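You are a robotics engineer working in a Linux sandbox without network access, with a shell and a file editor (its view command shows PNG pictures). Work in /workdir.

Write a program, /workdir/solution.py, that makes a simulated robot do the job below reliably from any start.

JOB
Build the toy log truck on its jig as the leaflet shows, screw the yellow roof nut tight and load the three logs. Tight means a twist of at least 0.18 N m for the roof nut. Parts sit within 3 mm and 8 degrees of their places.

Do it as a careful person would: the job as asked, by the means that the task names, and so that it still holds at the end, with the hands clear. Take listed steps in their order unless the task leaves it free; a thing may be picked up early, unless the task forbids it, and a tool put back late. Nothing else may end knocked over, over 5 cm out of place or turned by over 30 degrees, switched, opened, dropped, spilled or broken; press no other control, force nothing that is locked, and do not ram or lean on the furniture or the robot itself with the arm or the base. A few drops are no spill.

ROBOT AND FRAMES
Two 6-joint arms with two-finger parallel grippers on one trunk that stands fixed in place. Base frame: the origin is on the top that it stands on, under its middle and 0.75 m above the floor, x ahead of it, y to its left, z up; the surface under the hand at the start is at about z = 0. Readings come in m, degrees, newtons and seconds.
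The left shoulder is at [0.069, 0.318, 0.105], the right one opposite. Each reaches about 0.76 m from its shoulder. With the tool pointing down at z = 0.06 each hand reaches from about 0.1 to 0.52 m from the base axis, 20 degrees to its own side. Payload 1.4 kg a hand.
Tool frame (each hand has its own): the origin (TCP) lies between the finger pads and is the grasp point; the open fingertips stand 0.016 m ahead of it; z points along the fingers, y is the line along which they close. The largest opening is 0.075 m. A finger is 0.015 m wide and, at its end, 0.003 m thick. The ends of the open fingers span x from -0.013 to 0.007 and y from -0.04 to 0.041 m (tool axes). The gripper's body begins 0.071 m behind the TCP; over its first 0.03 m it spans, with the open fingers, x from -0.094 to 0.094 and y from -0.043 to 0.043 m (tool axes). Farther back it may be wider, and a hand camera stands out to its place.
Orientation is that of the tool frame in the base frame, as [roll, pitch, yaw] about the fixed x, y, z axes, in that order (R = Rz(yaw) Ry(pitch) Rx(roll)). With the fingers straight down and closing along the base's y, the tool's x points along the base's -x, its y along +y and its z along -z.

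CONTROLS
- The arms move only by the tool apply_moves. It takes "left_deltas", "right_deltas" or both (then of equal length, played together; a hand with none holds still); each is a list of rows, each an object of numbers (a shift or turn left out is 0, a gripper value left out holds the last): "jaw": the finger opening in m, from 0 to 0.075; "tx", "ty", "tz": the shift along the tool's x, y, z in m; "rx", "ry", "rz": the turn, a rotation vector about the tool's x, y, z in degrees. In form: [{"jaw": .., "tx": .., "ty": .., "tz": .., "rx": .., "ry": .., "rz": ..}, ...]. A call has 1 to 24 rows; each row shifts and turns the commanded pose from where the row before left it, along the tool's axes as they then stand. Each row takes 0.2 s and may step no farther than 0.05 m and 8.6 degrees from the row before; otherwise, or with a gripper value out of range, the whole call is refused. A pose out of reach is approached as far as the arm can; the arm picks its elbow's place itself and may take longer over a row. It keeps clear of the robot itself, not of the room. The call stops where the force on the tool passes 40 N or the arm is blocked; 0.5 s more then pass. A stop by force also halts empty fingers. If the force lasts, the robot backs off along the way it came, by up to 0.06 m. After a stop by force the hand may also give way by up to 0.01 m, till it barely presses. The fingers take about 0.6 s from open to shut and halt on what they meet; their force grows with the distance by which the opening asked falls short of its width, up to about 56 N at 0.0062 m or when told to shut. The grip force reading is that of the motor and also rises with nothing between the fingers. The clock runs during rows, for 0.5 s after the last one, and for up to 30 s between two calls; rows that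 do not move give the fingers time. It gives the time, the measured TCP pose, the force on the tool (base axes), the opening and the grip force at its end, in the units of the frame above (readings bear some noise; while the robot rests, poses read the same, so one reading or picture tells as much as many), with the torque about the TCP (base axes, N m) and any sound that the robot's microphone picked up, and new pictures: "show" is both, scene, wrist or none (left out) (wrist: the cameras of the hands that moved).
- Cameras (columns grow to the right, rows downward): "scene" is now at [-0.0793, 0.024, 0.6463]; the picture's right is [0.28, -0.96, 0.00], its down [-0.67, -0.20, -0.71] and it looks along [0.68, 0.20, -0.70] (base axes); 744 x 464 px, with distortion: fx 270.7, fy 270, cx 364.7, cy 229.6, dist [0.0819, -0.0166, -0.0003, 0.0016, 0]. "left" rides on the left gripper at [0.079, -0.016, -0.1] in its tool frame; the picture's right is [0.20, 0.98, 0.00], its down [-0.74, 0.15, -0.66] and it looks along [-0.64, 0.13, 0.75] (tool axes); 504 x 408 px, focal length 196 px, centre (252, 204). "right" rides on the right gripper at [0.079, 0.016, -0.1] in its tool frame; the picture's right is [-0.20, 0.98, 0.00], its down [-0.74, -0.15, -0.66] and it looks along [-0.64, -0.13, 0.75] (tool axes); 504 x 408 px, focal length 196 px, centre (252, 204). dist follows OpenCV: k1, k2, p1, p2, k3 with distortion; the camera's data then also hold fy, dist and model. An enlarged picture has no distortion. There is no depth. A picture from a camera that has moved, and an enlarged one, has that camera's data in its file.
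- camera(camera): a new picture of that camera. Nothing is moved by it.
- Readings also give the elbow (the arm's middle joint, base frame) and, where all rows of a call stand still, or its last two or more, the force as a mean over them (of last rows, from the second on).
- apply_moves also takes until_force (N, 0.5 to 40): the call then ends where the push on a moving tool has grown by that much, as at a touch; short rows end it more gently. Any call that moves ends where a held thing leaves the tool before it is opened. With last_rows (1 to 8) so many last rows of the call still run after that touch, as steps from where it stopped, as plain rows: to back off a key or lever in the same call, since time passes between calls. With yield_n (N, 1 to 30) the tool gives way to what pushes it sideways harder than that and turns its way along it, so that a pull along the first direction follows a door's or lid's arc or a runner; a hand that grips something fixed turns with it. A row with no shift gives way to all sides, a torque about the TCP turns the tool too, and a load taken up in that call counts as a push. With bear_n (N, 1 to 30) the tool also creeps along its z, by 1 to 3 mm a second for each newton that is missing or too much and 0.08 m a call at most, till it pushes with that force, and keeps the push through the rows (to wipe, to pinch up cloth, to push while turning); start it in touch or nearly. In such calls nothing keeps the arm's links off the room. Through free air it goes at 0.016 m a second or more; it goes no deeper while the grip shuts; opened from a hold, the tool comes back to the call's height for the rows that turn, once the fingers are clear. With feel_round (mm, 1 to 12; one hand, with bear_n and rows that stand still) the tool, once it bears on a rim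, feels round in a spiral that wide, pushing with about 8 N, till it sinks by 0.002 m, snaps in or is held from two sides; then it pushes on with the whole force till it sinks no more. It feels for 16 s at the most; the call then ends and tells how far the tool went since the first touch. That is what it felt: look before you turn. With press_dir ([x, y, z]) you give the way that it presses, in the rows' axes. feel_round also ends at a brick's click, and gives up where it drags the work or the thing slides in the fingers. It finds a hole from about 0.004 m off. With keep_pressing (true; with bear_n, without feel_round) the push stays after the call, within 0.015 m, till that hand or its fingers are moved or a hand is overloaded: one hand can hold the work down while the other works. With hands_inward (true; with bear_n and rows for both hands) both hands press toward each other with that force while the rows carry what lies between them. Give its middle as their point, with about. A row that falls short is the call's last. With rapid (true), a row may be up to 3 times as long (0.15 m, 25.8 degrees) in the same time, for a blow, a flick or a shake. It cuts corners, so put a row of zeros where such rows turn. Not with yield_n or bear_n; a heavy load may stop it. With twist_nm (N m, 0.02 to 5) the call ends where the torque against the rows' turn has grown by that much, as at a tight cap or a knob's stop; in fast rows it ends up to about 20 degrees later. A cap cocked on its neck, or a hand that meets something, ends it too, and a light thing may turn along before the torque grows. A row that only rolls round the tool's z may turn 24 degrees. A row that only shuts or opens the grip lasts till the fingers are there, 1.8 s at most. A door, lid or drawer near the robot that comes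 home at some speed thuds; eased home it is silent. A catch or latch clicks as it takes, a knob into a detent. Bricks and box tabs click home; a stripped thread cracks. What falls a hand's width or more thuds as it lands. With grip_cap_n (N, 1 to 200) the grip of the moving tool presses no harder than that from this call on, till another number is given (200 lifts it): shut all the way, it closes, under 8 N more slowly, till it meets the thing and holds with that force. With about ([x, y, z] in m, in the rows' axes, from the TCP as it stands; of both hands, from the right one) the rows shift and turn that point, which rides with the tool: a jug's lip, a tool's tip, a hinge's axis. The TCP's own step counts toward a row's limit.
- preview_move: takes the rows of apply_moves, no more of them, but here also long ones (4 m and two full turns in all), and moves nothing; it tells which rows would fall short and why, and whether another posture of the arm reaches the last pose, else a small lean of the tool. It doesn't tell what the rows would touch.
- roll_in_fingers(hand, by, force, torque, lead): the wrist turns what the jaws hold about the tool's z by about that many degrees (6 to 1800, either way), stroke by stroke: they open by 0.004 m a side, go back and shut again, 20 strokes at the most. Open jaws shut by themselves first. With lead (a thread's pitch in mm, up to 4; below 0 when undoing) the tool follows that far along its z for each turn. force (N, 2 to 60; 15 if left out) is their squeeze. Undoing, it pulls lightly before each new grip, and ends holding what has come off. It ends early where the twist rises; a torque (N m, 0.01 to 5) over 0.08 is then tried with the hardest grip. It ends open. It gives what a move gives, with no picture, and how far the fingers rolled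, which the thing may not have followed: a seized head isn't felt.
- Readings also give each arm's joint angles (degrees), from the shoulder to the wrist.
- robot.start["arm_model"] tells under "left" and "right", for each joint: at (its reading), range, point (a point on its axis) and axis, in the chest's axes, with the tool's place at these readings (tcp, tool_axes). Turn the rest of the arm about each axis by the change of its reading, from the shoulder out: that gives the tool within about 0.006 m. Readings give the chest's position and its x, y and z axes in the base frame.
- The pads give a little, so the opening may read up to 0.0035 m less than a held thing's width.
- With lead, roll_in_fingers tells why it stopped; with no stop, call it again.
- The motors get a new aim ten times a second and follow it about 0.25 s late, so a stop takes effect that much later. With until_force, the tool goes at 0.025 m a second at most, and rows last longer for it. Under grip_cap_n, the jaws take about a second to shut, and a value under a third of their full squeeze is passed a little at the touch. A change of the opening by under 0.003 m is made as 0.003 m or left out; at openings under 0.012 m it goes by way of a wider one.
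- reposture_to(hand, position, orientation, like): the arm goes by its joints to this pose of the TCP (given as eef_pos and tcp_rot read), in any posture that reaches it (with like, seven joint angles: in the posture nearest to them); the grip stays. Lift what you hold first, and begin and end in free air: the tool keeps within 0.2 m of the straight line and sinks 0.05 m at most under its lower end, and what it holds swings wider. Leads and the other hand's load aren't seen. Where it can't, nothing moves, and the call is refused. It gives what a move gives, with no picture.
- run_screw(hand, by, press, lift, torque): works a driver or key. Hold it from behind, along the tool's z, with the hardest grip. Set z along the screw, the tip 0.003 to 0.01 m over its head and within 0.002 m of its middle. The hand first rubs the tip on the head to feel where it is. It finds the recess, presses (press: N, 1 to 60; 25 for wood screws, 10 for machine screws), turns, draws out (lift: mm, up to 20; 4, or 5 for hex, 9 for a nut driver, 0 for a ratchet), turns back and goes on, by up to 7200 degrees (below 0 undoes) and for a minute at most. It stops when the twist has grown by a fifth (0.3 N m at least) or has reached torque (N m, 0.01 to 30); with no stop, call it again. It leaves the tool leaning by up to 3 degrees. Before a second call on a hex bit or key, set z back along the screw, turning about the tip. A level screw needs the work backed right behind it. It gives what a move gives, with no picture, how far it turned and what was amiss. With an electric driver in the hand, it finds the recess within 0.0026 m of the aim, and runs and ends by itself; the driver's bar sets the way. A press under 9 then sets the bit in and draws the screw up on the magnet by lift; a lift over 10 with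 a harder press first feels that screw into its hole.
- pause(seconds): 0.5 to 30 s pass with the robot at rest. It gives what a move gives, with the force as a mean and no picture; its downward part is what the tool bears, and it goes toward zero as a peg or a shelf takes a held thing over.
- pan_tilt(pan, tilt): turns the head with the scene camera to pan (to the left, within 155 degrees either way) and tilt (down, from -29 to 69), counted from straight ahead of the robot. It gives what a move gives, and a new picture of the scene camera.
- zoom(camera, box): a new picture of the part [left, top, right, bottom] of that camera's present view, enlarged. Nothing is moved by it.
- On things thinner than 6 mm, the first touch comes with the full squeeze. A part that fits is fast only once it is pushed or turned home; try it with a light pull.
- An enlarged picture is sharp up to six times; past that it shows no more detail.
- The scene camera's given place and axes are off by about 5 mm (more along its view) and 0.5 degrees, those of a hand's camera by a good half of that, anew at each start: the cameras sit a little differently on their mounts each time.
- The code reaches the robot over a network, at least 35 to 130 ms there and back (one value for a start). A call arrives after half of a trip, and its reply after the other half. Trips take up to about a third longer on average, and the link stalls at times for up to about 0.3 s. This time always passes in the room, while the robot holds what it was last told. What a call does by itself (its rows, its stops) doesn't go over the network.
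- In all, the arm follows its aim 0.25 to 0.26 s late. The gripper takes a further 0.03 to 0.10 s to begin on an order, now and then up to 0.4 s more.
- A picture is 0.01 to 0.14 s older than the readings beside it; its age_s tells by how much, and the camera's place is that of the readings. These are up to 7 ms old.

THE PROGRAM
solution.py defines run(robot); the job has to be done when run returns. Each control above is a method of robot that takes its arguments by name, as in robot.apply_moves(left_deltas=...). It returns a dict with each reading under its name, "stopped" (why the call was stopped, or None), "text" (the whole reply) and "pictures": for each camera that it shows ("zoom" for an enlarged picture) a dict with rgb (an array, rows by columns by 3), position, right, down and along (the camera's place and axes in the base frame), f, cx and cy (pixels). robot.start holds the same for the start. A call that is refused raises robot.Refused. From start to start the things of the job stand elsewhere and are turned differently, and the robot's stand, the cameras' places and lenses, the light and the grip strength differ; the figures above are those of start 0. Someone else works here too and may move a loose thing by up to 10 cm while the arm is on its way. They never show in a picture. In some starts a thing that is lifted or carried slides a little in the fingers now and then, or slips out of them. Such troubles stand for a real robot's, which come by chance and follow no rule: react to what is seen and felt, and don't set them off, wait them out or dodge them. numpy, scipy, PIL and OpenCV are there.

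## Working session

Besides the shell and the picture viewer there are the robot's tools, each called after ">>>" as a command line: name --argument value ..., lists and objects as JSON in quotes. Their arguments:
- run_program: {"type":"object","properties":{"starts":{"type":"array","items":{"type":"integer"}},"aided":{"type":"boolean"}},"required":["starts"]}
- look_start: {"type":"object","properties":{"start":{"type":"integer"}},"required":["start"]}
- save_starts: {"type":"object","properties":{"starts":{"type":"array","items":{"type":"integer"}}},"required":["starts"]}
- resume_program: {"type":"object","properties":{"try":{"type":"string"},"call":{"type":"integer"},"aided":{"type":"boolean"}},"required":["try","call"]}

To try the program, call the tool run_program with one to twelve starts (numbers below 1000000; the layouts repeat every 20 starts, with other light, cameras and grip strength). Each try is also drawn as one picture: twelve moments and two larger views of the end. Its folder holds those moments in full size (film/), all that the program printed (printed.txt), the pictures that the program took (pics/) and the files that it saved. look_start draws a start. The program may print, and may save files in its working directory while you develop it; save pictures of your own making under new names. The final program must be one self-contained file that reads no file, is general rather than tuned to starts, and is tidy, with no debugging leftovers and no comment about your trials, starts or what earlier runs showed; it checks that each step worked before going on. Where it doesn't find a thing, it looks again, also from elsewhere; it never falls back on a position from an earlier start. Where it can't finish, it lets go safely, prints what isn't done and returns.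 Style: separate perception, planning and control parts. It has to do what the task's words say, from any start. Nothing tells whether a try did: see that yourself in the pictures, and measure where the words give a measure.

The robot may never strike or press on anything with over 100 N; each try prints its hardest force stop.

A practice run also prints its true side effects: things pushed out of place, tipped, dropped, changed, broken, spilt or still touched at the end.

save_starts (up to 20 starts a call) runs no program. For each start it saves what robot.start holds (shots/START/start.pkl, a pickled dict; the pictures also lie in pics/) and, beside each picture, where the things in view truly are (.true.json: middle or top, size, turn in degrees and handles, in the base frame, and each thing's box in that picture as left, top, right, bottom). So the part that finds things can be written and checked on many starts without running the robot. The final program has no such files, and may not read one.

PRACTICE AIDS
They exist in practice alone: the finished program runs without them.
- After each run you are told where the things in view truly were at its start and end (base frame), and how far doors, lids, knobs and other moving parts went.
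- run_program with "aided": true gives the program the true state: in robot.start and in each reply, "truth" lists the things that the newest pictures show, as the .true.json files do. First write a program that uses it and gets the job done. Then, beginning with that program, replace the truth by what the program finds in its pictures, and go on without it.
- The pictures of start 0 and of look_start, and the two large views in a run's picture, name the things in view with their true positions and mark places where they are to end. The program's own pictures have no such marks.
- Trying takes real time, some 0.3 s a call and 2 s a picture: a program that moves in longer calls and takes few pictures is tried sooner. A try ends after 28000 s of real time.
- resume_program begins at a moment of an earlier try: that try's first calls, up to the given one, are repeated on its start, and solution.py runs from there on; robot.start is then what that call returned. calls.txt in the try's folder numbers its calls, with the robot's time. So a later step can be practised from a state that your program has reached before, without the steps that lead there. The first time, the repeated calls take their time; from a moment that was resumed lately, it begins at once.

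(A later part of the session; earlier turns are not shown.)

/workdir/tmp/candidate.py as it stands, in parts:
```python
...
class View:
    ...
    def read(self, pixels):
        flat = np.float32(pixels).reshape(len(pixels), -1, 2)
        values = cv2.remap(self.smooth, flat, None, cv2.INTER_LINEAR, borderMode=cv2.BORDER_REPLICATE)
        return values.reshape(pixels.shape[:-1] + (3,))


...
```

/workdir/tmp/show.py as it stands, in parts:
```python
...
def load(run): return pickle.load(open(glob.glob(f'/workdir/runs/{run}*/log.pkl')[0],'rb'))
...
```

View /workdir/tmp/e045.png

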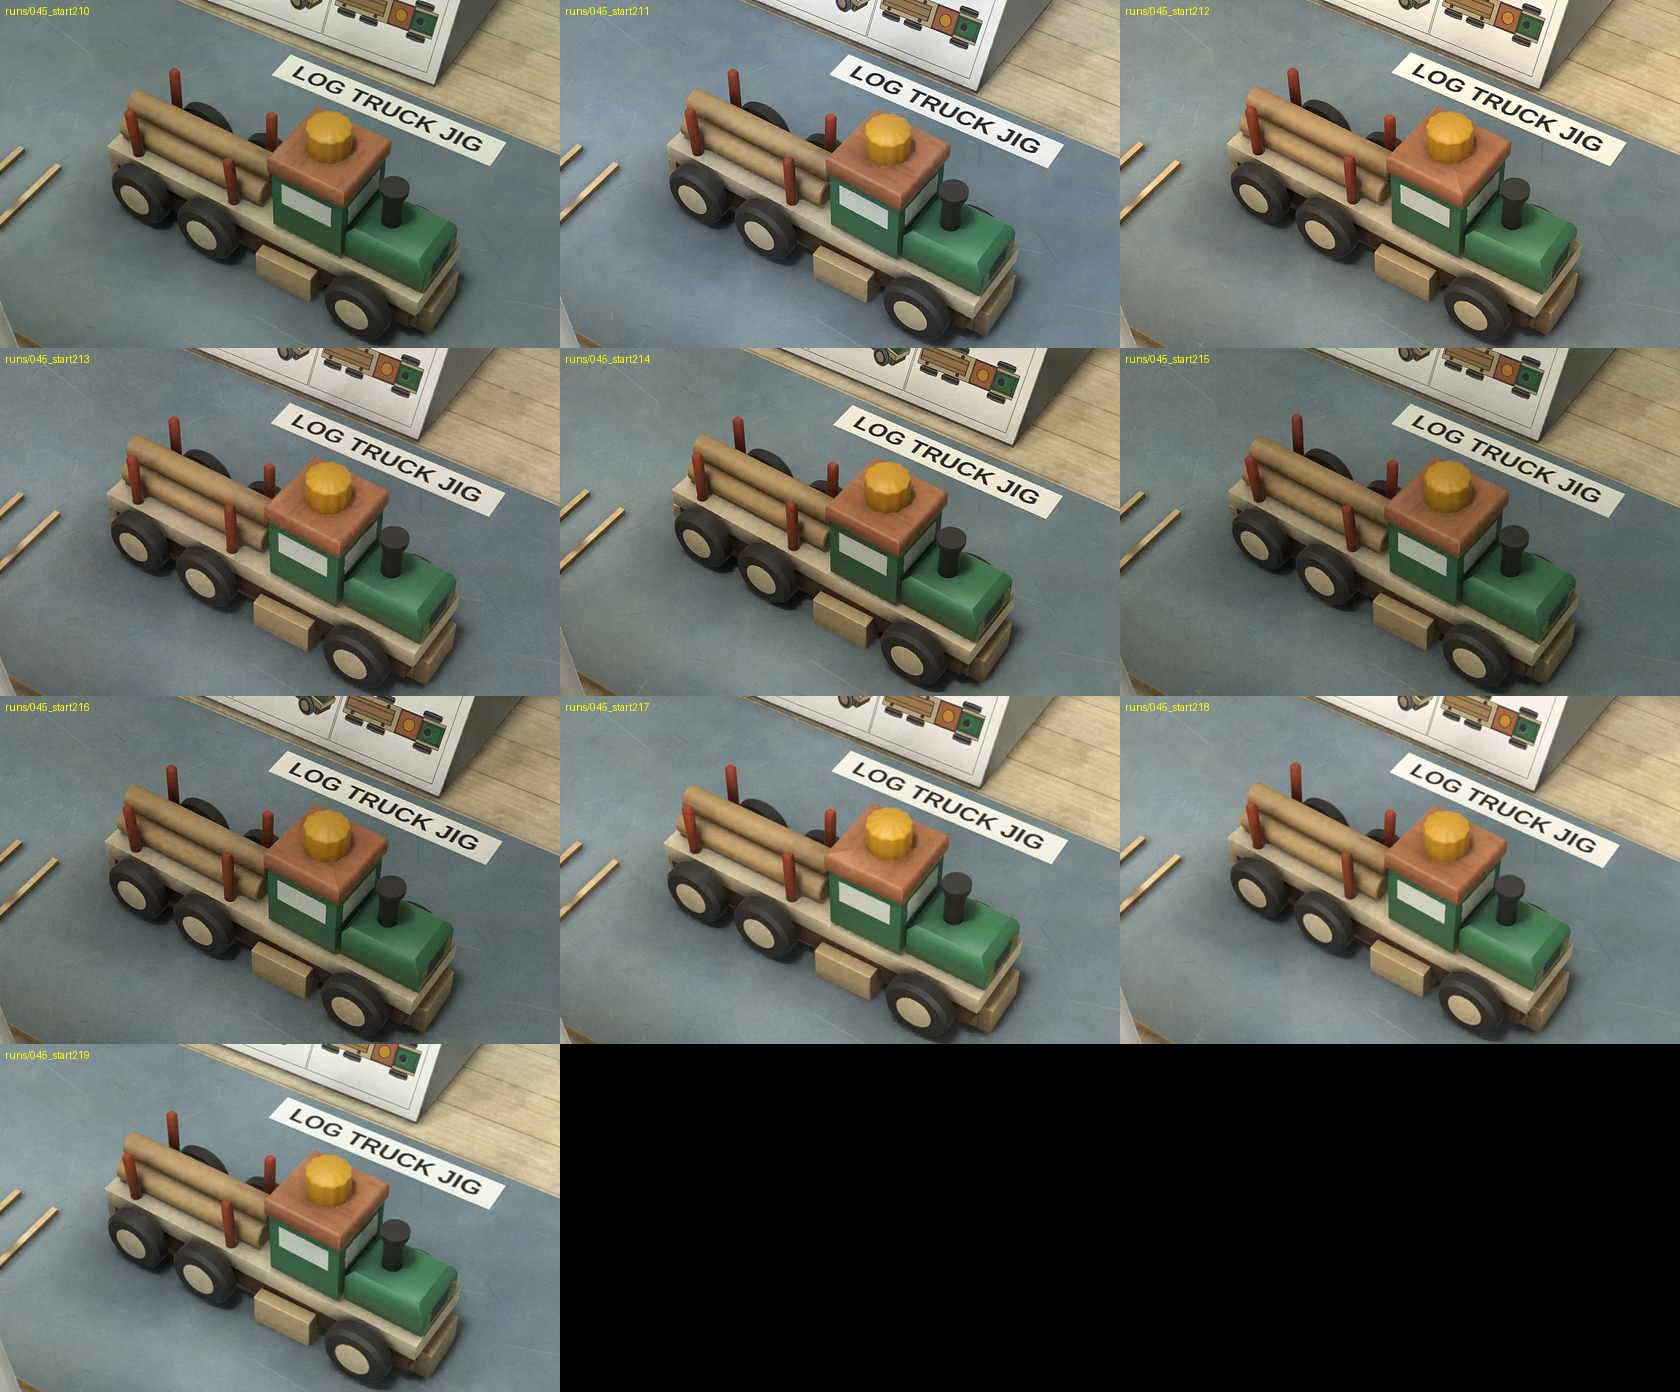

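View /workdir/tmp/m213.png

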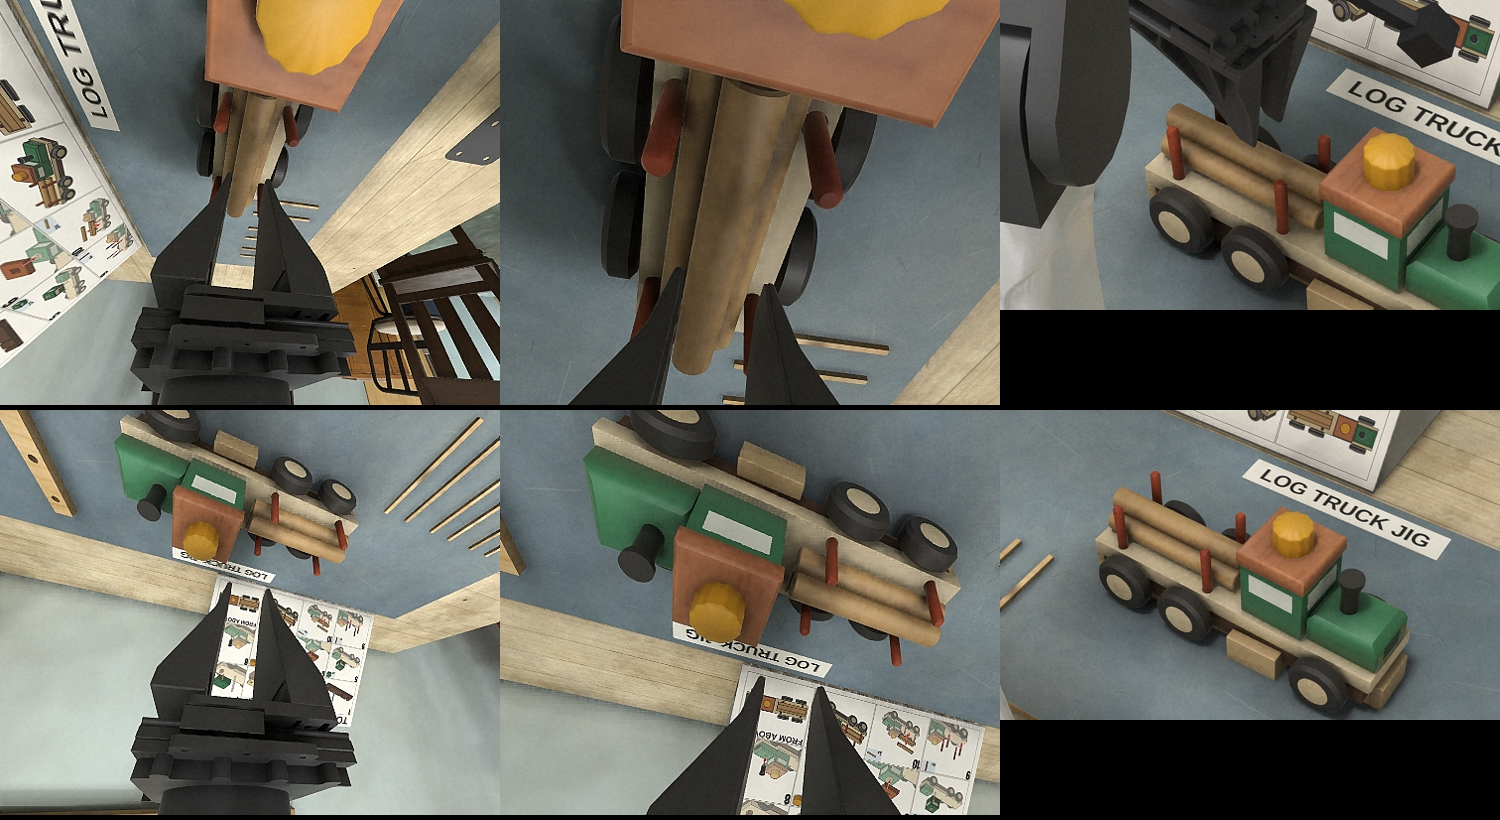

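View /workdir/runs/045_start216/film.png

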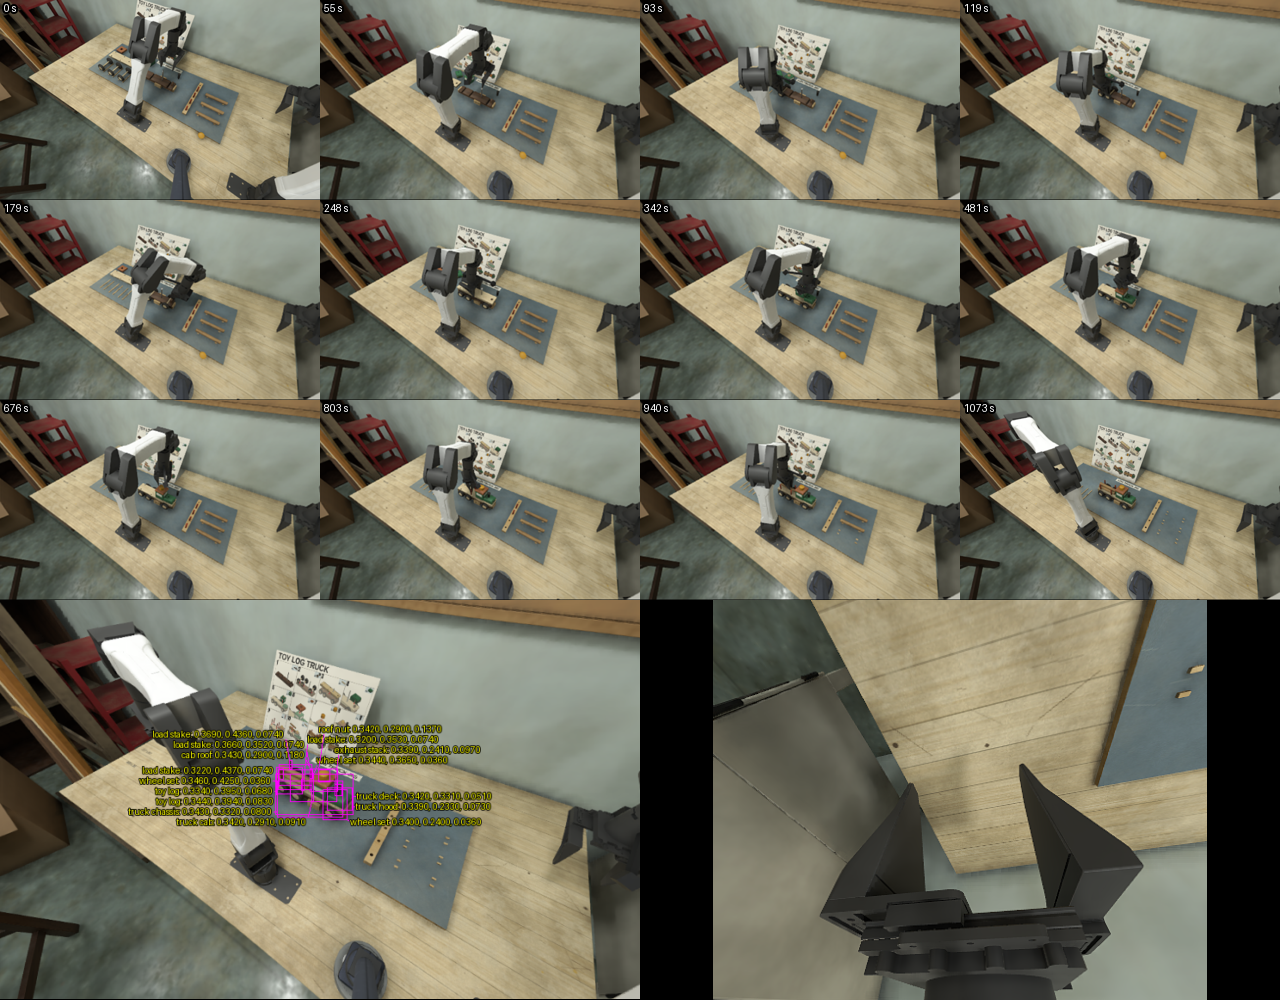

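```bash
cd /workdir; wc -l src/*.py; cat tmp/hook.py; cat tmp/lg.sh; grep -n -i "mast" src/*.py
```

```text
   115 src/a_geometry.py
   184 src/b_shapes.py
   300 src/c_edges.py
   289 src/d_parts.py
   107 src/e_detect.py
    92 src/f_kinematics.py
   227 src/g_belief.py
   246 src/h_eyes.py
   333 src/i_planner.py
   111 src/j_arm.py
   525 src/k_job.py
  2529 total


# ---- dev hook -------------------------------------------------------------------------------------
import pickle, time, traceback
np.set_printoptions(precision=2, suppress=True, linewidth=220)
VIEWS = []; MOVES = []; T0 = time.time(); STATE = {}
OUT = open('log.txt', 'w')
def heading(pose): return np.arctan2(pose[1, 0], pose[0, 0])
def say(*a): print(f"[{STATE.get('t', 0):6.1f} c{STATE.get('n', 0)}]", *a, file=OUT, flush=True)
def mm(step): return np.r_[step[:3] / MM, step[3:] / DEG].round(1).tolist()
def snap(bench): return dict(things=[(t.kind.name, t.world().copy(), t.parent is bench.hand) for t in bench.things], hand=bench.hand.pose.copy(), opening=bench.opening, joints=bench.hand.joints.copy(), errors=bench.hand.errors.copy(), stand=bench.hand.stand.pose.copy(), mount=bench.cameras['left'].pose.copy(), scene=bench.cameras['scene'].pose.copy())
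_picture = Eyes.picture
def picture(self, camera, points=None):
    v = _picture(self, camera, points); STATE['bench'] = self.bench
    v.log = dict(i=len(VIEWS), camera=camera, jpg=cv2.imencode('.jpg', v.rgb.clip(0, 255).astype('u1')[:, :, ::-1], [1, 96, cv2.IMWRITE_JPEG_SAMPLING_FACTOR, cv2.IMWRITE_JPEG_SAMPLING_FACTOR_444])[1], focal=v.focal, centre=v.centre, before=snap(self.bench), pose0=v.pose, pose=v.pose, after=snap(self.bench), fits=[], tag=STATE.get('tag', ''), call=STATE.get('n', 0))
    VIEWS.append(v.log); return v
Eyes.picture = picture
_sight = Eyes.sight
def sight(self, view, thing):
    prior = self.belief.expect(thing, self.bench.cameras[view.camera])
    f = _sight(self, view, thing)
    view.log['fits'].append((thing.kind.name, f.support, f.count, difference(f.pose, prior.pose), np.sqrt(np.diag(prior.spread)), np.sqrt(np.diag(f.spread))))
    view.log.update(pose=view.pose, after=snap(self.bench)); return f
Eyes.sight = sight
_study = Eyes.study
_better = better_pose
def better_pose(shape, prior, sights):
    p = _better(shape, prior, sights)
    if p is not None: say('JUMP', mm(difference(p @ frame(shape.middle), prior.pose @ frame(shape.middle))))
    return p
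def study(self, view, *a, **k):
    fits = _study(self, view, *a, **k)
    say(f"  v{view.log['i']} {view.camera} f{view.focal:.0f}", '; '.join(f"{n[:5]} {s:.2f}/{c} d{np.linalg.norm(d[:3]) / MM:.1f},{np.linalg.norm(d[3:]) / DEG:.1f}" for n, s, c, d, _, _ in view.log['fits'] if c))
    return fits
Eyes.study = study
_note = Arm._note
def note(self, reply):
    _note(self, reply); STATE['t'] = reply.get('time', 0)
Arm._note = note
_play = Arm._play
def play(self, joint_aims, smooth, **k):
    q0 = self.hand.joints.copy(); a0 = self.kinematics.inverse(self.aim)
    try: _play(self, joint_aims, smooth, **k)
    except Mishap: say('BLOCKED', self.reply['stopped'], self.reply['text'][-300:]); raise
    MOVES.append(dict(q0=q0, a0=a0, aims=np.array(joint_aims), q=self.hand.joints.copy(), force=self.reply['left_force'], moment=self.reply['left_moment'], tag=STATE.get('tag', ''), t=STATE['t']))
Arm._play = play
class Counting:
    def __init__(s, r): s._r = r; s.start = r.start; s.Refused = r.Refused
    def __getattr__(s, n):
        f = getattr(s._r, n)
        def call(**k):
            STATE['n'] = STATE.get('n', 0) + 1
            r = f(**k)
            if 'truth' in r and r['truth']: STATE['truth'] = r['truth']
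            if 'sound' in r.get('text', '').lower() or 'hear' in r.get('text', '').lower(): say('SOUND', [l for l in r['text'].split('\n') if 'sound' in l.lower() or 'hear' in l.lower()])
            return r
        return call
def guarded(main):
    def run(robot):
        try: main(Counting(robot))
        except BaseException: print(traceback.format_exc().replace('^', '').replace('~', '')[-120:]); say(traceback.format_exc())
        finally:
            pickle.dump(dict(log=VIEWS, moves=MOVES), open('log.pkl', 'wb')); print(f'cpu {time.process_time():.0f}s wall {time.time() - T0:.0f}s calls', STATE.get('n'), 'pics', len(VIEWS))
    return run
def report(bench):
    say('stand', mm(difference(bench.hand.stand.pose, np.eye(4))), 'errors', (bench.hand.errors[:12] / DEG).round(1).tolist())
    for t in bench.things:
        p = t.world(); say('   ', t.kind.name, (transform(p, t.shape.middle) / MM).round(1), f'yaw {heading(p) / DEG:.1f} z-axis', p[:3, 2])
def wrap(cls, name, before=None, after=None):
    f = getattr(cls, name)
    def g(self, *a, **k):
        if before: before(self, *a, **k)
        try: r = f(self, *a, **k)
        except Mishap as m:
            if not hasattr(m, 'said'): m.said = 1; say('MISHAP in', name, m); print(f"c{STATE.get('n')}", end=' ')
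            raise
        if after: after(self, r, *a, **k)
        return r
    setattr(cls, name, g)
def descr(p): return f"({p[0,3]/MM:.0f},{p[1,3]/MM:.0f},{p[2,3]/MM:.0f}) face {np.arctan2(-p[1,0],-p[0,0])/DEG:.0f} lean {np.arccos(-p[2,2])/DEG:.0f}"
import io, base64, zlib
SHARED = {n: v for n, v in list(globals().items()) if isinstance(v, Kind)}; SHARED.update({n + '.shape': v.shape for n, v in list(SHARED.items())})
def freeze(b):
    ids = {id(v): n for n, v in SHARED.items()}; ids[id(b.arm.robot)] = 'robot'; f = io.BytesIO(); p = pickle.Pickler(f); p.persistent_id = lambda o: ids.get(id(o))
    lenses = {c: dict(l, rgb=np.zeros(l['rgb'].shape, 'u1')) for c, l in b.eyes.lenses.items()}
    p.dump(dict(bench=vars(b.bench) | dict(idle_hand=b.bench.idle_hand[1], kinematics=None, hand=None, belief=None, semblance=None, cameras=None, things=None), kin={k: v for k, v in vars(b.bench.kinematics).items() if k != 'limbs'}, cov=b.belief.covariance,
                nodes=[(type(n).__name__, {k: (b.belief.nodes.index(v) if k == 'parent' and v is not None else v.pose if k == 'stand' else v) for k, v in vars(n).items() if k != 'kinematics'}, n in b.bench.things) for n in b.belief.nodes],
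                lenses=lenses, colours=b.eyes.mat_colours, arm={k: v for k, v in vars(b.arm).items() if k in ('aim', 'droop')}, grasp=b.grasp and vars(b.grasp), seated={s.name: b.belief.nodes.index(t) for s, t in b.seated.items()}))
    return zlib.compress(f.getvalue())
def thaw(blob, robot, steps):
    u = pickle.Unpickler(io.BytesIO(zlib.decompress(blob))); u.persistent_load = lambda n: robot if n == 'robot' else SHARED[n]; d = u.load()
    start = pickle.loads(zlib.decompress(base64.b64decode(START0))); real = robot.start; robot.start = start; b = Builder(robot); robot.start = real
    bench = b.bench; vars(bench.kinematics).update(d['kin']); vars(bench.kinematics).pop('limbs', 0); bench.mount = d['bench']['mount']; bench.chocks = d['bench'].get('chocks', []); bench.opening = d['bench']['opening']; bench.idle_hand = (bench.idle_hand[0], d['bench']['idle_hand'])
    nodes = b.belief.nodes; old = d['nodes'][3][0] == 'Thing'
    if old: nodes.pop()
    for i, (cls, v, live) in enumerate(d['nodes']):
        if i >= len(nodes): nodes.append(Thing(v['kind'], v['pose']))
        vars(nodes[i]).update(v)
        if live: bench.things.append(nodes[i])
    bench.hand.stand = Node(bench.hand.stand)
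    for n in nodes: n.parent = None if n.parent is None else nodes[n.parent]
    b.belief.covariance = d['cov']; old and b.belief.add(bench.semblance, spread(0, 0)); b.eyes.lenses = d['lenses']; b.eyes.mat_colours = d['colours']; vars(b.arm).update(d['arm']); b.arm.reply = real; b.grasp = d.get('grasp') and Grasp(**d['grasp'])
    b.seated = {s: nodes[d['seated'][s.name]] for s in steps if s.name in d['seated']}
    return b
def _tag(self, seat): STATE['tag'] = seat.name; open(f"state_{STATE.get('n', 0)}.bin", 'wb').write(freeze(self)); say('=====', seat.name, f'cpu {time.process_time():.0f} wall {time.time() - T0:.0f}')
wrap(Builder, 'install', _tag)
wrap(Builder, 'get_to_know_the_bench', None, lambda s, r: report(s.bench))
wrap(Planner, 'transfer', None, lambda s, r, t, seat, g=None: say('plan', 'HELD' if g else '', descr(t.world() @ r.grasp.tool), '->', descr(r.hand), 'direct' if r.direct else 'STOP', f'w {r.grasp.width / MM:.0f} cost {r.grasp.cost:.1f}'))
wrap(Arm, 'follow', None, lambda s, r, poses, free=True, smooth=True, **k: say('    move' if smooth else '    wiggle', len(poses), descr(s.hand.pose), 'miss', mm(r), 'F', s.reply['left_force'], 'Mz', s.reply['left_moment'][2], '' if free else 'guarded', s.reply['stopped'] or ''))
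wrap(Arm, 'jaw', None, lambda s, r, w: say('    jaw', w, s.bench.opening))
def inhand(s, t): return mm(difference(t.kind.twin(t.pose, inverse(s.grasp.tool)), inverse(s.grasp.tool)))
wrap(Builder, 'take', None, lambda s, r, t, g: say('taken', inhand(s, t)))
wrap(Builder, 'watch_seat', None, lambda s, r, t, seat, h: say('  seat', f'h {h / MM:.1f} lead {s.height_over(t, seat) / MM:.1f}', mm(s.off_seat(t, seat)), 'in hand', inhand(s, t)))
wrap(Builder, 'watch_post', None, lambda s, r: say('  nut', (s.bench.one(NUT).pose[:3, 3] / MM).round(2), 'turn', [round(rotation_vector(k.twin(s.bench.one(k).pose, np.eye(4)))[2] / DEG, 1).item() for k in (CAB, ROOF)]))
wrap(Builder, 'straighten_cab', lambda s: print(f"c{STATE.get('n')} STRAIGHTEN {s.cab_turn() / DEG:.1f}"))
wrap(Builder, 'pass_gate', lambda s, t, seat, tr, g: say('gate', g))
wrap(Builder, 'sits', None, lambda s, r, t, seat, h=0: say('CHECK', r, seat.name, mm(s.off_seat(t, seat))))
wrap(Builder, 'inspect', lambda s: STATE.update(tag='inspect'), lambda s, r: report(s.bench))
wrap(Builder, 'recover', lambda s, seat, keep_hold: say('RECOVER', keep_hold))
wrap(Eyes, 'examine', None, lambda s, r, c, t: say('examine', c, r, f'yaw {heading(t.world()) / DEG:.0f}'))
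wrap(Bench, 'forget', lambda s, t: say('forget', t.kind.name, (t.middle() / MM).round(0), t.missed))
wrap(Bench, 'add', None, lambda s, t, *a, **k: say('found', t.kind.name, (t.middle() / MM).round(0), t.world()[:3, 2]))
for _n in ('travel', 'find', 'watch_loose', 'watch_held', 'check_hold', 'slide_down', 'put_on_mat', 'screw_down', 'install'): wrap(Builder, _n)
run = guarded(run)
#!/bin/sh
# lg.sh RUN from to [all] -> compact log between calls
f=$(ls /workdir/runs/$1*/log.txt | head -1)
awk -v a=$2 -v b=$3 'match($0,/c[0-9]+\]/){n=substr($0,RSTART+1,RLENGTH-2)+0} n>=a&&n<=b' $f | { if [ "$4" = all ]; then cat; elif [ "$4" = brief ]; then grep -v -e '  v[0-9]' -e '  move' -e '  wiggle' -e '  jaw'; else grep -v '  v[0-9]'; fi; } | sed -E 's/^\[ *[0-9.]+ //; s/ +/ /g; s/, /,/g; s/-0\.0([],])/0\1/g; s/([^0-9])0\.0([],])/\10\2/g; s/guarded/g/; s/ Mz -?0\.0[0-9]*//' | cut -c1-${W:-150}
```

```bash
cd /workdir; python3 - <<'E'
import glob,os,json
fs=sorted(glob.glob('runs/045_start216/pics/*.json'),key=lambda p:int(os.path.basename(p).split('_')[0]))
print(open(fs[300]).read())
for f in fs:
    d=json.load(open(f))
    p=d['position']
    if p[2]<0.6 and p[1]<0.2 and p[0]<0.33 and int(os.path.basename(f).split('_')[0])<620: print(os.path.basename(f),[round(v,3) for v in p],[round(v,2) for v in d['along']],round(d['f']))
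E
```

```text
{"position": [-0.0934, 0.0416, 0.6374], "right": [0.5296, -0.8482, 0.0], "down": [-0.6568, -0.4101, -0.6328], "along": [0.5367, 0.3351, -0.7744], "f": 1675.6, "cx": 306.2, "cy": 388.0, "age_s": 0.032}
000_right.json [0.322, -0.281, 0.227] [0.62, -0.13, -0.78] 196
021_zoom.json [0.246, 0.098, 0.28] [0.75, -0.53, -0.4] 196
444_zoom.json [0.204, 0.009, 0.179] [-0.4, -0.55, -0.73] 196
445_zoom.json [0.204, 0.009, 0.179] [-0.4, -0.55, -0.73] 687
449_zoom.json [0.2, 0.009, 0.149] [-0.38, -0.55, -0.74] 196
451_zoom.json [0.199, 0.008, 0.139] [-0.38, -0.55, -0.74] 685
455_zoom.json [0.199, 0.009, 0.179] [-0.37, -0.55, -0.75] 196
```

```bash
cd /workdir; cat src/i_planner.py src/j_arm.py
```

```text
# ======================================================================================================
# Planning: grasps, and ways for the hand
# ======================================================================================================

LIFT = 40 * MM
TAKING_ROOM, TURNING_ROOM, LEAVING_ROOM = 7.5 * MM, 4.5 * MM, 3.0 * MM
GRIP_DEPTHS = {2.0: 0.0, 6.0: 0.1, 9.0: 0.3, 11.0: 0.8, 12.5: 2.0, 14.0: 3.5}
JOINT_MARGIN = 4 * DEG


class Mishap(Exception):
    """A step did not work out."""


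@dataclass(eq=False)
class Grasp:
    """The tool's pose in the frame of the thing that it holds, and the point between the pads."""
    tool: np.ndarray
    point: np.ndarray
    width: float
    cost: float

    def opening(self, room):
        return round(float(np.clip(self.width + 2 * room, 0.014, 0.075)), 3)

    def turned(self, symmetry):
        return Grasp(symmetry @ self.tool, transform(symmetry, self.point), self.width, self.cost)

    def slid(self, thing):
        """The grasp as it is now that the held thing has slid and turned between the pads."""
        planned = inverse(self.tool)
        step = difference(thing.kind.twin(thing.pose, planned), planned) * (1, 0, 1, 0, 1, 0)
        return Grasp(inverse(nudged(planned, step)), self.point, self.width, 0.0)


@lru_cache(maxsize=None)
def grasps_of(kind):
    grasps, angles = [], np.arange(0, 360, 10 if len(kind.symmetries) >= ROUND else 3) * DEG
    for grip, sign, (depth, cost) in itertools.product(kind.grips, (-1, 1), GRIP_DEPTHS.items()):
        closing, point = sign * grip.closing, np.multiply(grip.point, MM)
        ways = [rotation(closing * angle) @ np.roll(closing, 1) for angle in angles]
        for along in ways if grip.along is None else [grip.along]:
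            axes = np.column_stack([cross(closing, along), closing, along])
            tool = frame(point + axes @ (grip.inset, 0, -depth) * MM, axes)
            grasps.append(Grasp(tool, point, grip.width * MM, grip.cost + cost))
    return grasps


@lru_cache(maxsize=None)
def fits_between_pads(kind, grasp):
    return gap(hand_shape(round(grasp.width + 1.5 * MM, 4)), grasp.tool, [(kind.shape, np.eye(4))], MM) > 0


class Station:
    """A pose at which a thing is taken or left, with the cost of each grasp there in each of the thing's symmetries.

    The costs begin as lower bounds, and take in collisions and sight only as the search comes to them.
    """

    def __init__(self, bench, thing, grasps, pose, room=TAKING_ROOM, lift=LIFT, most_lean=75 * DEG):
        self.bench, self.thing, self.grasps, self.pose, self.room, self.lift = bench, thing, grasps, pose, room, lift
        tools = pose @ np.array(thing.kind.symmetries) @ np.array([grasp.tool for grasp in self.grasps])[:, None]
        lean = np.arccos(np.clip(-tools[..., 2, 2], -1, 1))
        possible = lean < most_lean
        tools, hand = tools[possible], hand_shape(self.grasps[0].opening(room))
        outermost = hand.points[ConvexHull(hand.points).vertices]
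        level = min(bench.level(transform(pose, thing.shape.middle)), transform(pose, thing.shape.points)[:, 2].min())
        floor = (tools[:, 2, :3] @ outermost.T).min(1) + tools[:, 2, 3] - level
        joints, lifted = (bench.hand.joints_for(raised(tools, height)) for height in (0, 0.75 * lift))
        margin = np.minimum(bench.kinematics.margin(joints), bench.kinematics.margin(lifted))
        costs = ((lean[possible] / 0.6) ** 2 + (joints[:, 5] / 3) ** 2
                 + np.maximum(1.5 - margin / (10 * DEG), 0) + np.maximum(1 - floor / (3 * MM), 0))
        for count, failed in enumerate(bench.shunned):
            squares = (tools - failed)[:, :3] ** 2
            apart = squares[..., 3].sum(1) / 0.02 ** 2 + squares[..., :3].sum((1, 2)) / 0.4
            costs += (0.7 + 0.3 * count) * np.exp(-apart)
        self.costs = np.full(lean.shape, np.inf, np.float32)
        self.costs[possible] = np.where((margin > JOINT_MARGIN) & (floor > 0), costs, np.inf)
        self.costs += np.float32([[grasp.cost / 2] for grasp in self.grasps])
        self.checked = np.zeros(lean.shape, bool)
        self.least, self.doubt = self.costs.min(1), 0.0

    def prefer_long_strokes(self):
        """For a round thing that is to be turned: a grasp costs more for each turn of it nearby that is out of reach."""
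        barred = sum(np.isinf(np.roll(self.costs, steps, 1)) for steps in range(-7, 8))
        self.costs += np.where(barred > 4, np.inf, 0.25 * barred)
        self.least = self.costs.min(1)

    def best(self, index):
        return self.grasps[index].turned(self.thing.kind.symmetries[self.costs[index].argmin()])

    def confirm(self, index):
        """Whether a grasp's least cost was final. If not it is worked out, and the hope for the others sinks a little."""
        entry = index, self.costs[index].argmin()
        if self.checked[entry]:
            return True
        self.checked[entry] = True
        if fits_between_pads(self.thing.kind, self.grasps[index]):
            self.costs[entry] += self.surroundings_cost(self.best(index)) - self.doubt
        else:
            self.costs[index] = np.inf
        if np.isfinite(self.costs[entry]):
            self.doubt += 0.015
            self.costs[~self.checked] += 0.015
        self.least = self.costs.min(1)
        return False

    def surroundings_cost(self, grasp):
        """What a grasp loses by passing close to other things, and by their hiding the thing from the hand camera."""
        bench, shape, hand = self.bench, self.thing.shape, hand_shape(grasp.opening(self.room))
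        tool, bodies, room = self.pose @ grasp.tool, bench.obstacles(self.thing), 8 * MM
        for height in np.linspace(0, self.lift, 3 + int(self.lift / 0.04)):
            pose = raised(tool, height)
            room = gap(hand, pose, bodies + bench.own_limbs(pose), room)
            if room < 1.2 * MM or gap(hand, pose, [(shape, self.pose), *bench.ground()], MM) < 0:
                return np.inf
        if not self.clears_own_arm(hand, pose):
            return np.inf
        points, eye = transform(self.pose, shape.probes[::3]), transform(tool, bench.mount[:3, 3])
        hidden = np.any([other.hides(transform(inverse(pose), points), transform(inverse(pose), eye))
                         for other, pose in bodies], 0)
        return (1 - room / (8 * MM)) * 2 + hidden.mean() * 2

    def clears_own_arm(self, hand, pose):
        """Whether the hand can rise straight up from a pose until it is well away from the arm's foot."""
        for height in np.arange(0, 0.1, 0.008):
            room = gap(hand, raised(pose, height), self.bench.own_limbs(raised(pose, height)), 0.025)
            if not 1.2 * MM < room < 0.025:
                break
        return room > 1.2 * MM


class InHand:
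    """Stands for the station of a thing that is already held, by the first of the grasps."""

    def __init__(self, grasps):
        self.grasps, self.least, self.room = grasps, np.r_[0, np.full(len(grasps) - 1, np.inf)], 0.0

    def best(self, index):
        return self.grasps[index]

    def confirm(self, _):
        return True


@dataclass
class Transfer:
    """How a thing is taken, and the hand's pose where it is left: on its seat, or on the mat to be taken anew."""
    grasp: Grasp
    hand: np.ndarray
    destination: np.ndarray
    direct: bool
    room: float = 0.0

    @classmethod
    def of(cls, take, leave, index, direct):
        return cls(take.best(index), leave.pose @ leave.best(index).tool, leave.pose, direct, take.room)


def cheapest_chain(start, layers, goal):
    """The cheapest hops from start to goal through one (leave, take, cost) of each layer: (take, leave, grasp index)."""
    while True:
        holding, choices = goal.least, []
        for layer in reversed(layers):
            onward = np.array([take.least for _, take, _ in layer]) + holding
            totals = np.array([leave.least + cost for leave, _, cost in layer]) + onward.min(1)[:, None]
            choices.insert(0, (totals.argmin(0), onward.argmin(1)))
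            holding = totals.min(0)
        take, index, hops = start, (start.least + holding).argmin(), []
        if not np.isfinite(start.least[index] + holding[index]):
            return None
        for layer, (stop_for, grasp_after) in zip(layers, choices):
            hops.append((take, layer[stop_for[index]][0], index))
            take, index = layer[stop_for[index]][1], grasp_after[stop_for[index]]
        hops.append((take, goal, index))
        if all([station.confirm(index) for take, leave, index in hops for station in (take, leave)]):
            return hops


class Planner:
    def __init__(self, bench):
        self.bench, self.kinematics = bench, bench.kinematics

    def seat_station(self, thing, seat, grasps):
        station = Station(self.bench, thing, grasps, raised(self.bench.seat_pose(seat), seat.drop * MM), LEAVING_ROOM,
                          (seat.gates[0] - seat.drop + 10) * MM, (15 if seat.screwed else 75) * DEG)
        if seat.screwed:
            station.prefer_long_strokes()
        return station

    def taking_station(self, thing, grasps):
        """Where a loose thing is hemmed in, the fingers come with less room."""
        for room in (TAKING_ROOM, LEAVING_ROOM):
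            station = Station(self.bench, thing, grasps, thing.world(), room)
            if cheapest_chain(station, [], station):
                return station
        raise Mishap(f"the {thing.kind.name} cannot be gripped where it is")

    def transfer(self, thing, seat, held_by=None):
        """The next hop that brings a thing to its seat, by way of up to two stops on the mat if need be."""
        grasps = ([held_by] if held_by else []) + grasps_of(thing.kind)
        start = InHand(grasps) if held_by else self.taking_station(thing, grasps)
        goal = self.seat_station(thing, seat, grasps)
        hops = cheapest_chain(start, [], goal)
        if hops is None:
            stops = self.stops(thing, grasps)
            hops = stops and (cheapest_chain(start, [stops], goal) or cheapest_chain(start, [stops, stops], goal))
        if not hops:
            raise Mishap(f"no way is found to bring the {seat.name} from where it is to its place")
        return Transfer.of(*hops[0], direct=len(hops) == 1)

    def grip_in_place(self, thing, seat):
        """How the hand can hold a thing that is on its seat."""
        station = self.seat_station(thing, seat, grasps_of(thing.kind))
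        hops = cheapest_chain(station, [], station)
        if hops is None:
            raise Mishap(f"the {seat.name} cannot be gripped in its place")
        return Transfer.of(*hops[0], direct=True)

    def setting_down(self, thing, grasp):
        """A way to be rid of a held thing at a free spot: in a steady rest if there is one, else as it hangs."""
        stops = self.stops(thing, [grasp])
        hops = stops and cheapest_chain(InHand([grasp]), [stops], InHand([grasp]))
        if hops:
            return Transfer.of(*hops[0], direct=False)
        spot, hand, base = self.free_spot(thing), self.bench.hand.pose, self.kinematics.base
        hand = turned_about(hand, base, Z * angle_about(Z, thing.middle() - base, spot - base))
        middle = transform(hand @ thing.pose, thing.shape.middle)
        hand = shifted(hand, np.r_[spot[:2] - middle[:2], spot[2] - self.lowest(hand)])
        return Transfer(grasp, hand, hand @ thing.pose, False)

    def free_spot(self, thing):
        """The place on the mat with the most room round it, within easy reach."""
        bench = self.bench
        x, y = (np.arange(-size / 2 + 50, size / 2 - 49, 20) * MM for size in MAT_SIZE)
        spots = transform(bench.one(MAT).pose, [(*spot, MAT_TOP * MM) for spot in itertools.product(x, y)])
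        points = np.vstack([transform(pose, shape.probes[::5]) for shape, pose in bench.obstacles(thing) + bench.chocks])
        room = np.linalg.norm(spots[:, None, :2] - points[:, :2], axis=2).min(1)
        reach = np.linalg.norm((spots - self.kinematics.base)[:, :2], axis=1)
        strain = np.maximum(np.abs(reach - 0.32) - 0.04, 0)
        return spots[np.argmax(np.minimum(room, thing.shape.radius + 0.09) - strain / 2)]

    def stops(self, thing, grasps):
        """(leave, take, cost) for each steady way to put a thing down at a free spot."""
        bench, shape, spot, stops = self.bench, thing.shape, self.free_spot(thing), []
        for rest in (rest for rest in thing.kind.rests if rest.period or rest.forgives):
            for yaw in np.arange(0, max(rest.period, 1), 30) * DEG:
                pose = rest.pose(0, 0, spot[2], yaw)
                pose = shifted(pose, (spot - transform(pose, shape.middle)) * (1, 1, 0))
                if gap(shape, pose, bench.obstacles(thing)) < 12 * MM:
                    continue
                take = Station(bench, thing, grasps, pose)
                stops.append((take, take, 0.0))
                for way in np.arange(0, 360, 90 if rest.period else 30) * DEG if rest.forgives else ():
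                    leaning = nudged(pose, np.r_[0, 0, 0, rotation(Z * (yaw + way)) @ X * rest.forgives * DEG])
                    leaning = raised(leaning, spot[2] - transform(leaning, shape.points)[:, 2].min())
                    stops.append((Station(bench, thing, grasps, leaning), take, 1.0))
        return stops

    def reachable(self, poses, margin=DEG):
        return self.kinematics.margin(self.bench.hand.joints_for(np.asarray(poses))) > margin

    def leaned(self, pose, pivot, margin):
        """The pose turned about a point as far as the joints need to keep a margin; mostly the fingers lean outward."""
        hand, spare = self.bench.hand, margin + DEG / 2
        joints = hand.joints_for(pose)
        axes = self.kinematics.screws(joints)[1]
        relief = np.clip(joints, *(self.kinematics.limits + (spare, -spare)).T) - joints
        pose, leans = turned_about(pose, pivot, relief[4:] @ axes[4:]), np.r_[0:9, 9:60:3] * DEG
        poses = np.array([turned_about(pose, pivot, -axes[3] * lean) for lean in leans])
        return poses[np.argmax(np.minimum(self.kinematics.margin(hand.joints_for(poses)), margin) - leans / 100)]

    def lifted(self, pose, height):
        """The pose at a height, unless it is higher already."""
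        pose = raised(pose, max(height - pose[2, 3], 0))
        return self.leaned(pose, pose[:3, 3], JOINT_MARGIN)

    def line(self, start, end):
        step = difference(end, start)
        count = int(np.linalg.norm(step[:3]) / 0.012 + np.linalg.norm(step[3:]) / (6 * DEG)) + 1
        return [nudged(start, step * share) for share in np.arange(1, count + 1) / count]

    def swing(self, start, end):
        """Poses along which all joints turn evenly."""
        first, last = self.bench.hand.joints_for(start), self.bench.hand.joints_for(end)
        count = int(np.abs(last - first) @ (0.35, 0.3, 0.3, 0.1, 0.1, 0.12) / 0.014) + 1
        return [self.bench.hand.pose_at(first + (last - first) * share) for share in np.arange(1, count + 1) / count]

    def room(self, pose, limit):
        """The room round the hand and what it holds."""
        bench, held = self.bench, self.bench.held()
        bodies = bench.obstacles(held) + bench.own_limbs(pose) + bench.ground()
        limit = gap(hand_shape(round(bench.opening, 3)), pose, bodies, limit)
        return limit if held is None else gap(held.shape, pose @ held.pose, bodies, limit)

    def lowest(self, pose):
        """The height of the lowest point of the hand and what it holds."""
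        held = self.bench.held()
        bodies = [(hand_shape(0.075), pose)] + ([] if held is None else [(held.shape, pose @ held.pose)])
        return min(transform(body_pose, shape.points)[:, 2].min() for shape, body_pose in bodies)

    def stroke(self, pose, point):
        """How far the hand can turn from a pose about the upright through a point: (clockwise, anticlockwise)."""
        limits = []
        for way in (-1, 1):
            angles = way * np.arange(0, 120, 4) * DEG
            poses = np.array([turned_about(raised(pose, 2 * MM), point, Z * angle) for angle in angles])
            limits.append(angles[max(np.cumprod(self.reachable(poses, JOINT_MARGIN)).sum() - 1, 0)])
        return limits

    def way_up(self, rise):
        start = self.bench.hand.pose
        return [self.lifted(start, start[2, 3] + height) for height in np.linspace(0, rise, 5)[1:]]

    def route(self, goal):
        """Poses that lead the hand to a goal: up, across and down. It crosses above things that it may not know of."""
        start = self.bench.hand.pose
        step = difference(goal, start)
        if np.linalg.norm(step[:2]) < 10 * MM and np.linalg.norm(step[3:]) < 12 * DEG:
            return self.line(start, goal)
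        unknown = 0.085 if self.bench.one(CHASSIS) else 0.15
        first_room, last_room = (self.room(pose, 0.012) - 1.5 * MM for pose in (start, goal))
        for wanted, height in itertools.product((0.018, 0.009, 0.003, 0.0), np.arange(0.1, 0.32, 0.015)):
            first, last = self.lifted(start, height), self.lifted(goal, height)
            up, down = self.line(start, first), self.line(last, goal)
            if min(self.lowest(first), self.lowest(last)) > unknown and self.reachable([first, last, *down]).all():
                across = self.swing(first, last)
                legs = (down, min(last_room, wanted)), (up, min(first_room, wanted)), (across, max(wanted, 0.003))
                if all(self.room(pose, need) >= need for poses, need in legs for pose in poses):
                    return up + across + down
        raise Mishap("the hand has no free way")


# ======================================================================================================
# Control: the working arm
# ======================================================================================================

class Arm:
    """Brings the true hand to poses. `aim` is the commanded pose, which the soft joints trail by droop and friction."""
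    FRICTION = 0.17 * DEG

    def __init__(self, robot, bench):
        self.robot, self.bench, self.hand, self.kinematics = robot, bench, bench.hand, bench.kinematics
        self.reply = robot.start
        self._aim_afresh()

    def _aim_afresh(self):
        """At the start and after a stop, the commanded pose is the measured one."""
        self.aim, self.droop = tool_reading(self.reply), np.zeros(6)

    def _note(self, reply):
        self.reply, self.bench.opening = reply, reply["left_width"]
        self.bench.belief.move_hand(self.hand, tool_reading(reply))

    def _rows(self, aims, smooth):
        """Rows that pass through the aims; if `smooth`, those that one row can span are skipped."""
        def span(aim):
            length, angle = distance(aim, last)
            return max(length / 0.035, angle / (8.4 * DEG))

        rows, last = [], self.aim
        for aim, following in zip(aims, [*aims[1:], None]):
            if smooth and following is not None and span(following) < 1:
                continue
            count = int(span(aim)) + 1
            step = difference(aim, last) / count
            for _ in range(count):
                local = step.reshape(2, 3) @ last[:3, :3]
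                rows.append(dict(zip(("tx", "ty", "tz", "rx", "ry", "rz"), np.r_[local[0], local[1] / DEG].tolist())))
                last = nudged(last, step)
        return rows + [{}]

    def _play(self, joint_aims, smooth, **options):
        """Commands the joints through a series of angles. Any stop but one by a twist that was asked for is a mishap."""
        if self.kinematics.margin(joint_aims).min() < -5 * DEG:
            raise Mishap("a pose is out of reach")
        aims = [self.kinematics.forward(joints) for joints in joint_aims]
        rows = self._rows(aims, smooth)
        for first in range(0, len(rows), 24):
            self._note(self.robot.apply_moves(left_deltas=rows[first:first + 24], **options))
            if self.reply["stopped"] or "out of reach" in self.reply["text"]:
                self._aim_afresh()
                reason = self.reply["stopped"] or "out of reach"
                if "torque" in reason:
                    return
                if "left the tool" in reason and self.bench.held():
                    self.bench.held().missed = True
                raise Mishap(f"the arm was stopped ({reason})")
        self.aim = aims[-1]

    def follow(self, poses, free=True, smooth=True, **options):
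        """Moves through true hand poses in one go, learning the droop if in free air: the step still missing."""
        joints = np.array([self.hand.joints, *(self.hand.joints_for(pose) for pose in poses)])
        aims = joints[1:] + self.droop
        aims[-1] += self.FRICTION * np.tanh((joints[-1] - joints[-2]) / (0.2 * DEG))
        self._play(aims, smooth, **options)
        if free:
            if np.abs(joints[-1] - self.hand.joints).max() > 6 * DEG:
                self._aim_afresh()
                raise Mishap("the arm did not get where it was sent")
            trust = min(0.25 + np.abs(joints[-1] - joints[0]).max() / (30 * DEG), 0.75)
            self.droop += trust * np.clip(joints[-1] - self.hand.joints, -DEG / 2, DEG / 2)
        return difference(poses[-1], self.hand.pose)

    def settle(self, pose, tolerance=0.8 * MM, tries=3):
        """Corrects in free air until the hand is at a pose."""
        for _ in range(tries):
            length, angle = distance(pose, self.hand.pose)
            if length < tolerance and angle < 0.5 * DEG:
                break
            self.follow([pose])

    def lower(self, pose, stride, give):
        """Comes straight down onto a pose in strides, till the hand stays back by more than `give`: the lag."""
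        drop, lag = self.hand.pose[2, 3] - pose[2, 3], 0.0
        for height in np.linspace(drop, 0, max(int(drop / stride), 0) + 2)[1:]:
            lag = -self.follow([raised(pose, height)], free=False)[2]
            if lag > give:
                return lag + height
        return lag

    def wiggle(self, pose, sway):
        """Gets in line over a pose and comes down onto it while circling and twisting, which eases a part into its hole."""
        poses, start = [], difference(self.hand.pose, pose)
        for share in np.linspace(0, 1, 24)[1:]:
            phase, size = 6 * np.pi * share, sway * min(1, 5 * share ** 2 + share, 6 * (1 - share))
            circling = np.array([np.cos(phase), np.sin(phase), 0, 0, 0, 8 * np.sin(phase * 2 / 3)])
            left = np.maximum(1 - share / np.array([0.15, 0.15, 0.75, 0.15, 0.15, 0.15]), 0)
            poses.append(nudged(pose, start * left + size * circling))
        self.follow(poses, free=False, smooth=False)

    def ease(self, pose):
        """Stops pressing: commands a pose at the height that the hand has."""
        self.follow([raised(pose, self.hand.pose[2, 3] - pose[2, 3])], free=False)

    def twist(self):
        """The torque with which the hand turns clockwise, seen from above."""
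        return self.reply["left_moment"][2]

    def jaw(self, opening):
        if opening == 0 or abs(opening - self.bench.opening) > 2 * MM:
            self._note(self.robot.apply_moves(left_deltas=[{"jaw": float(opening)}]))
```

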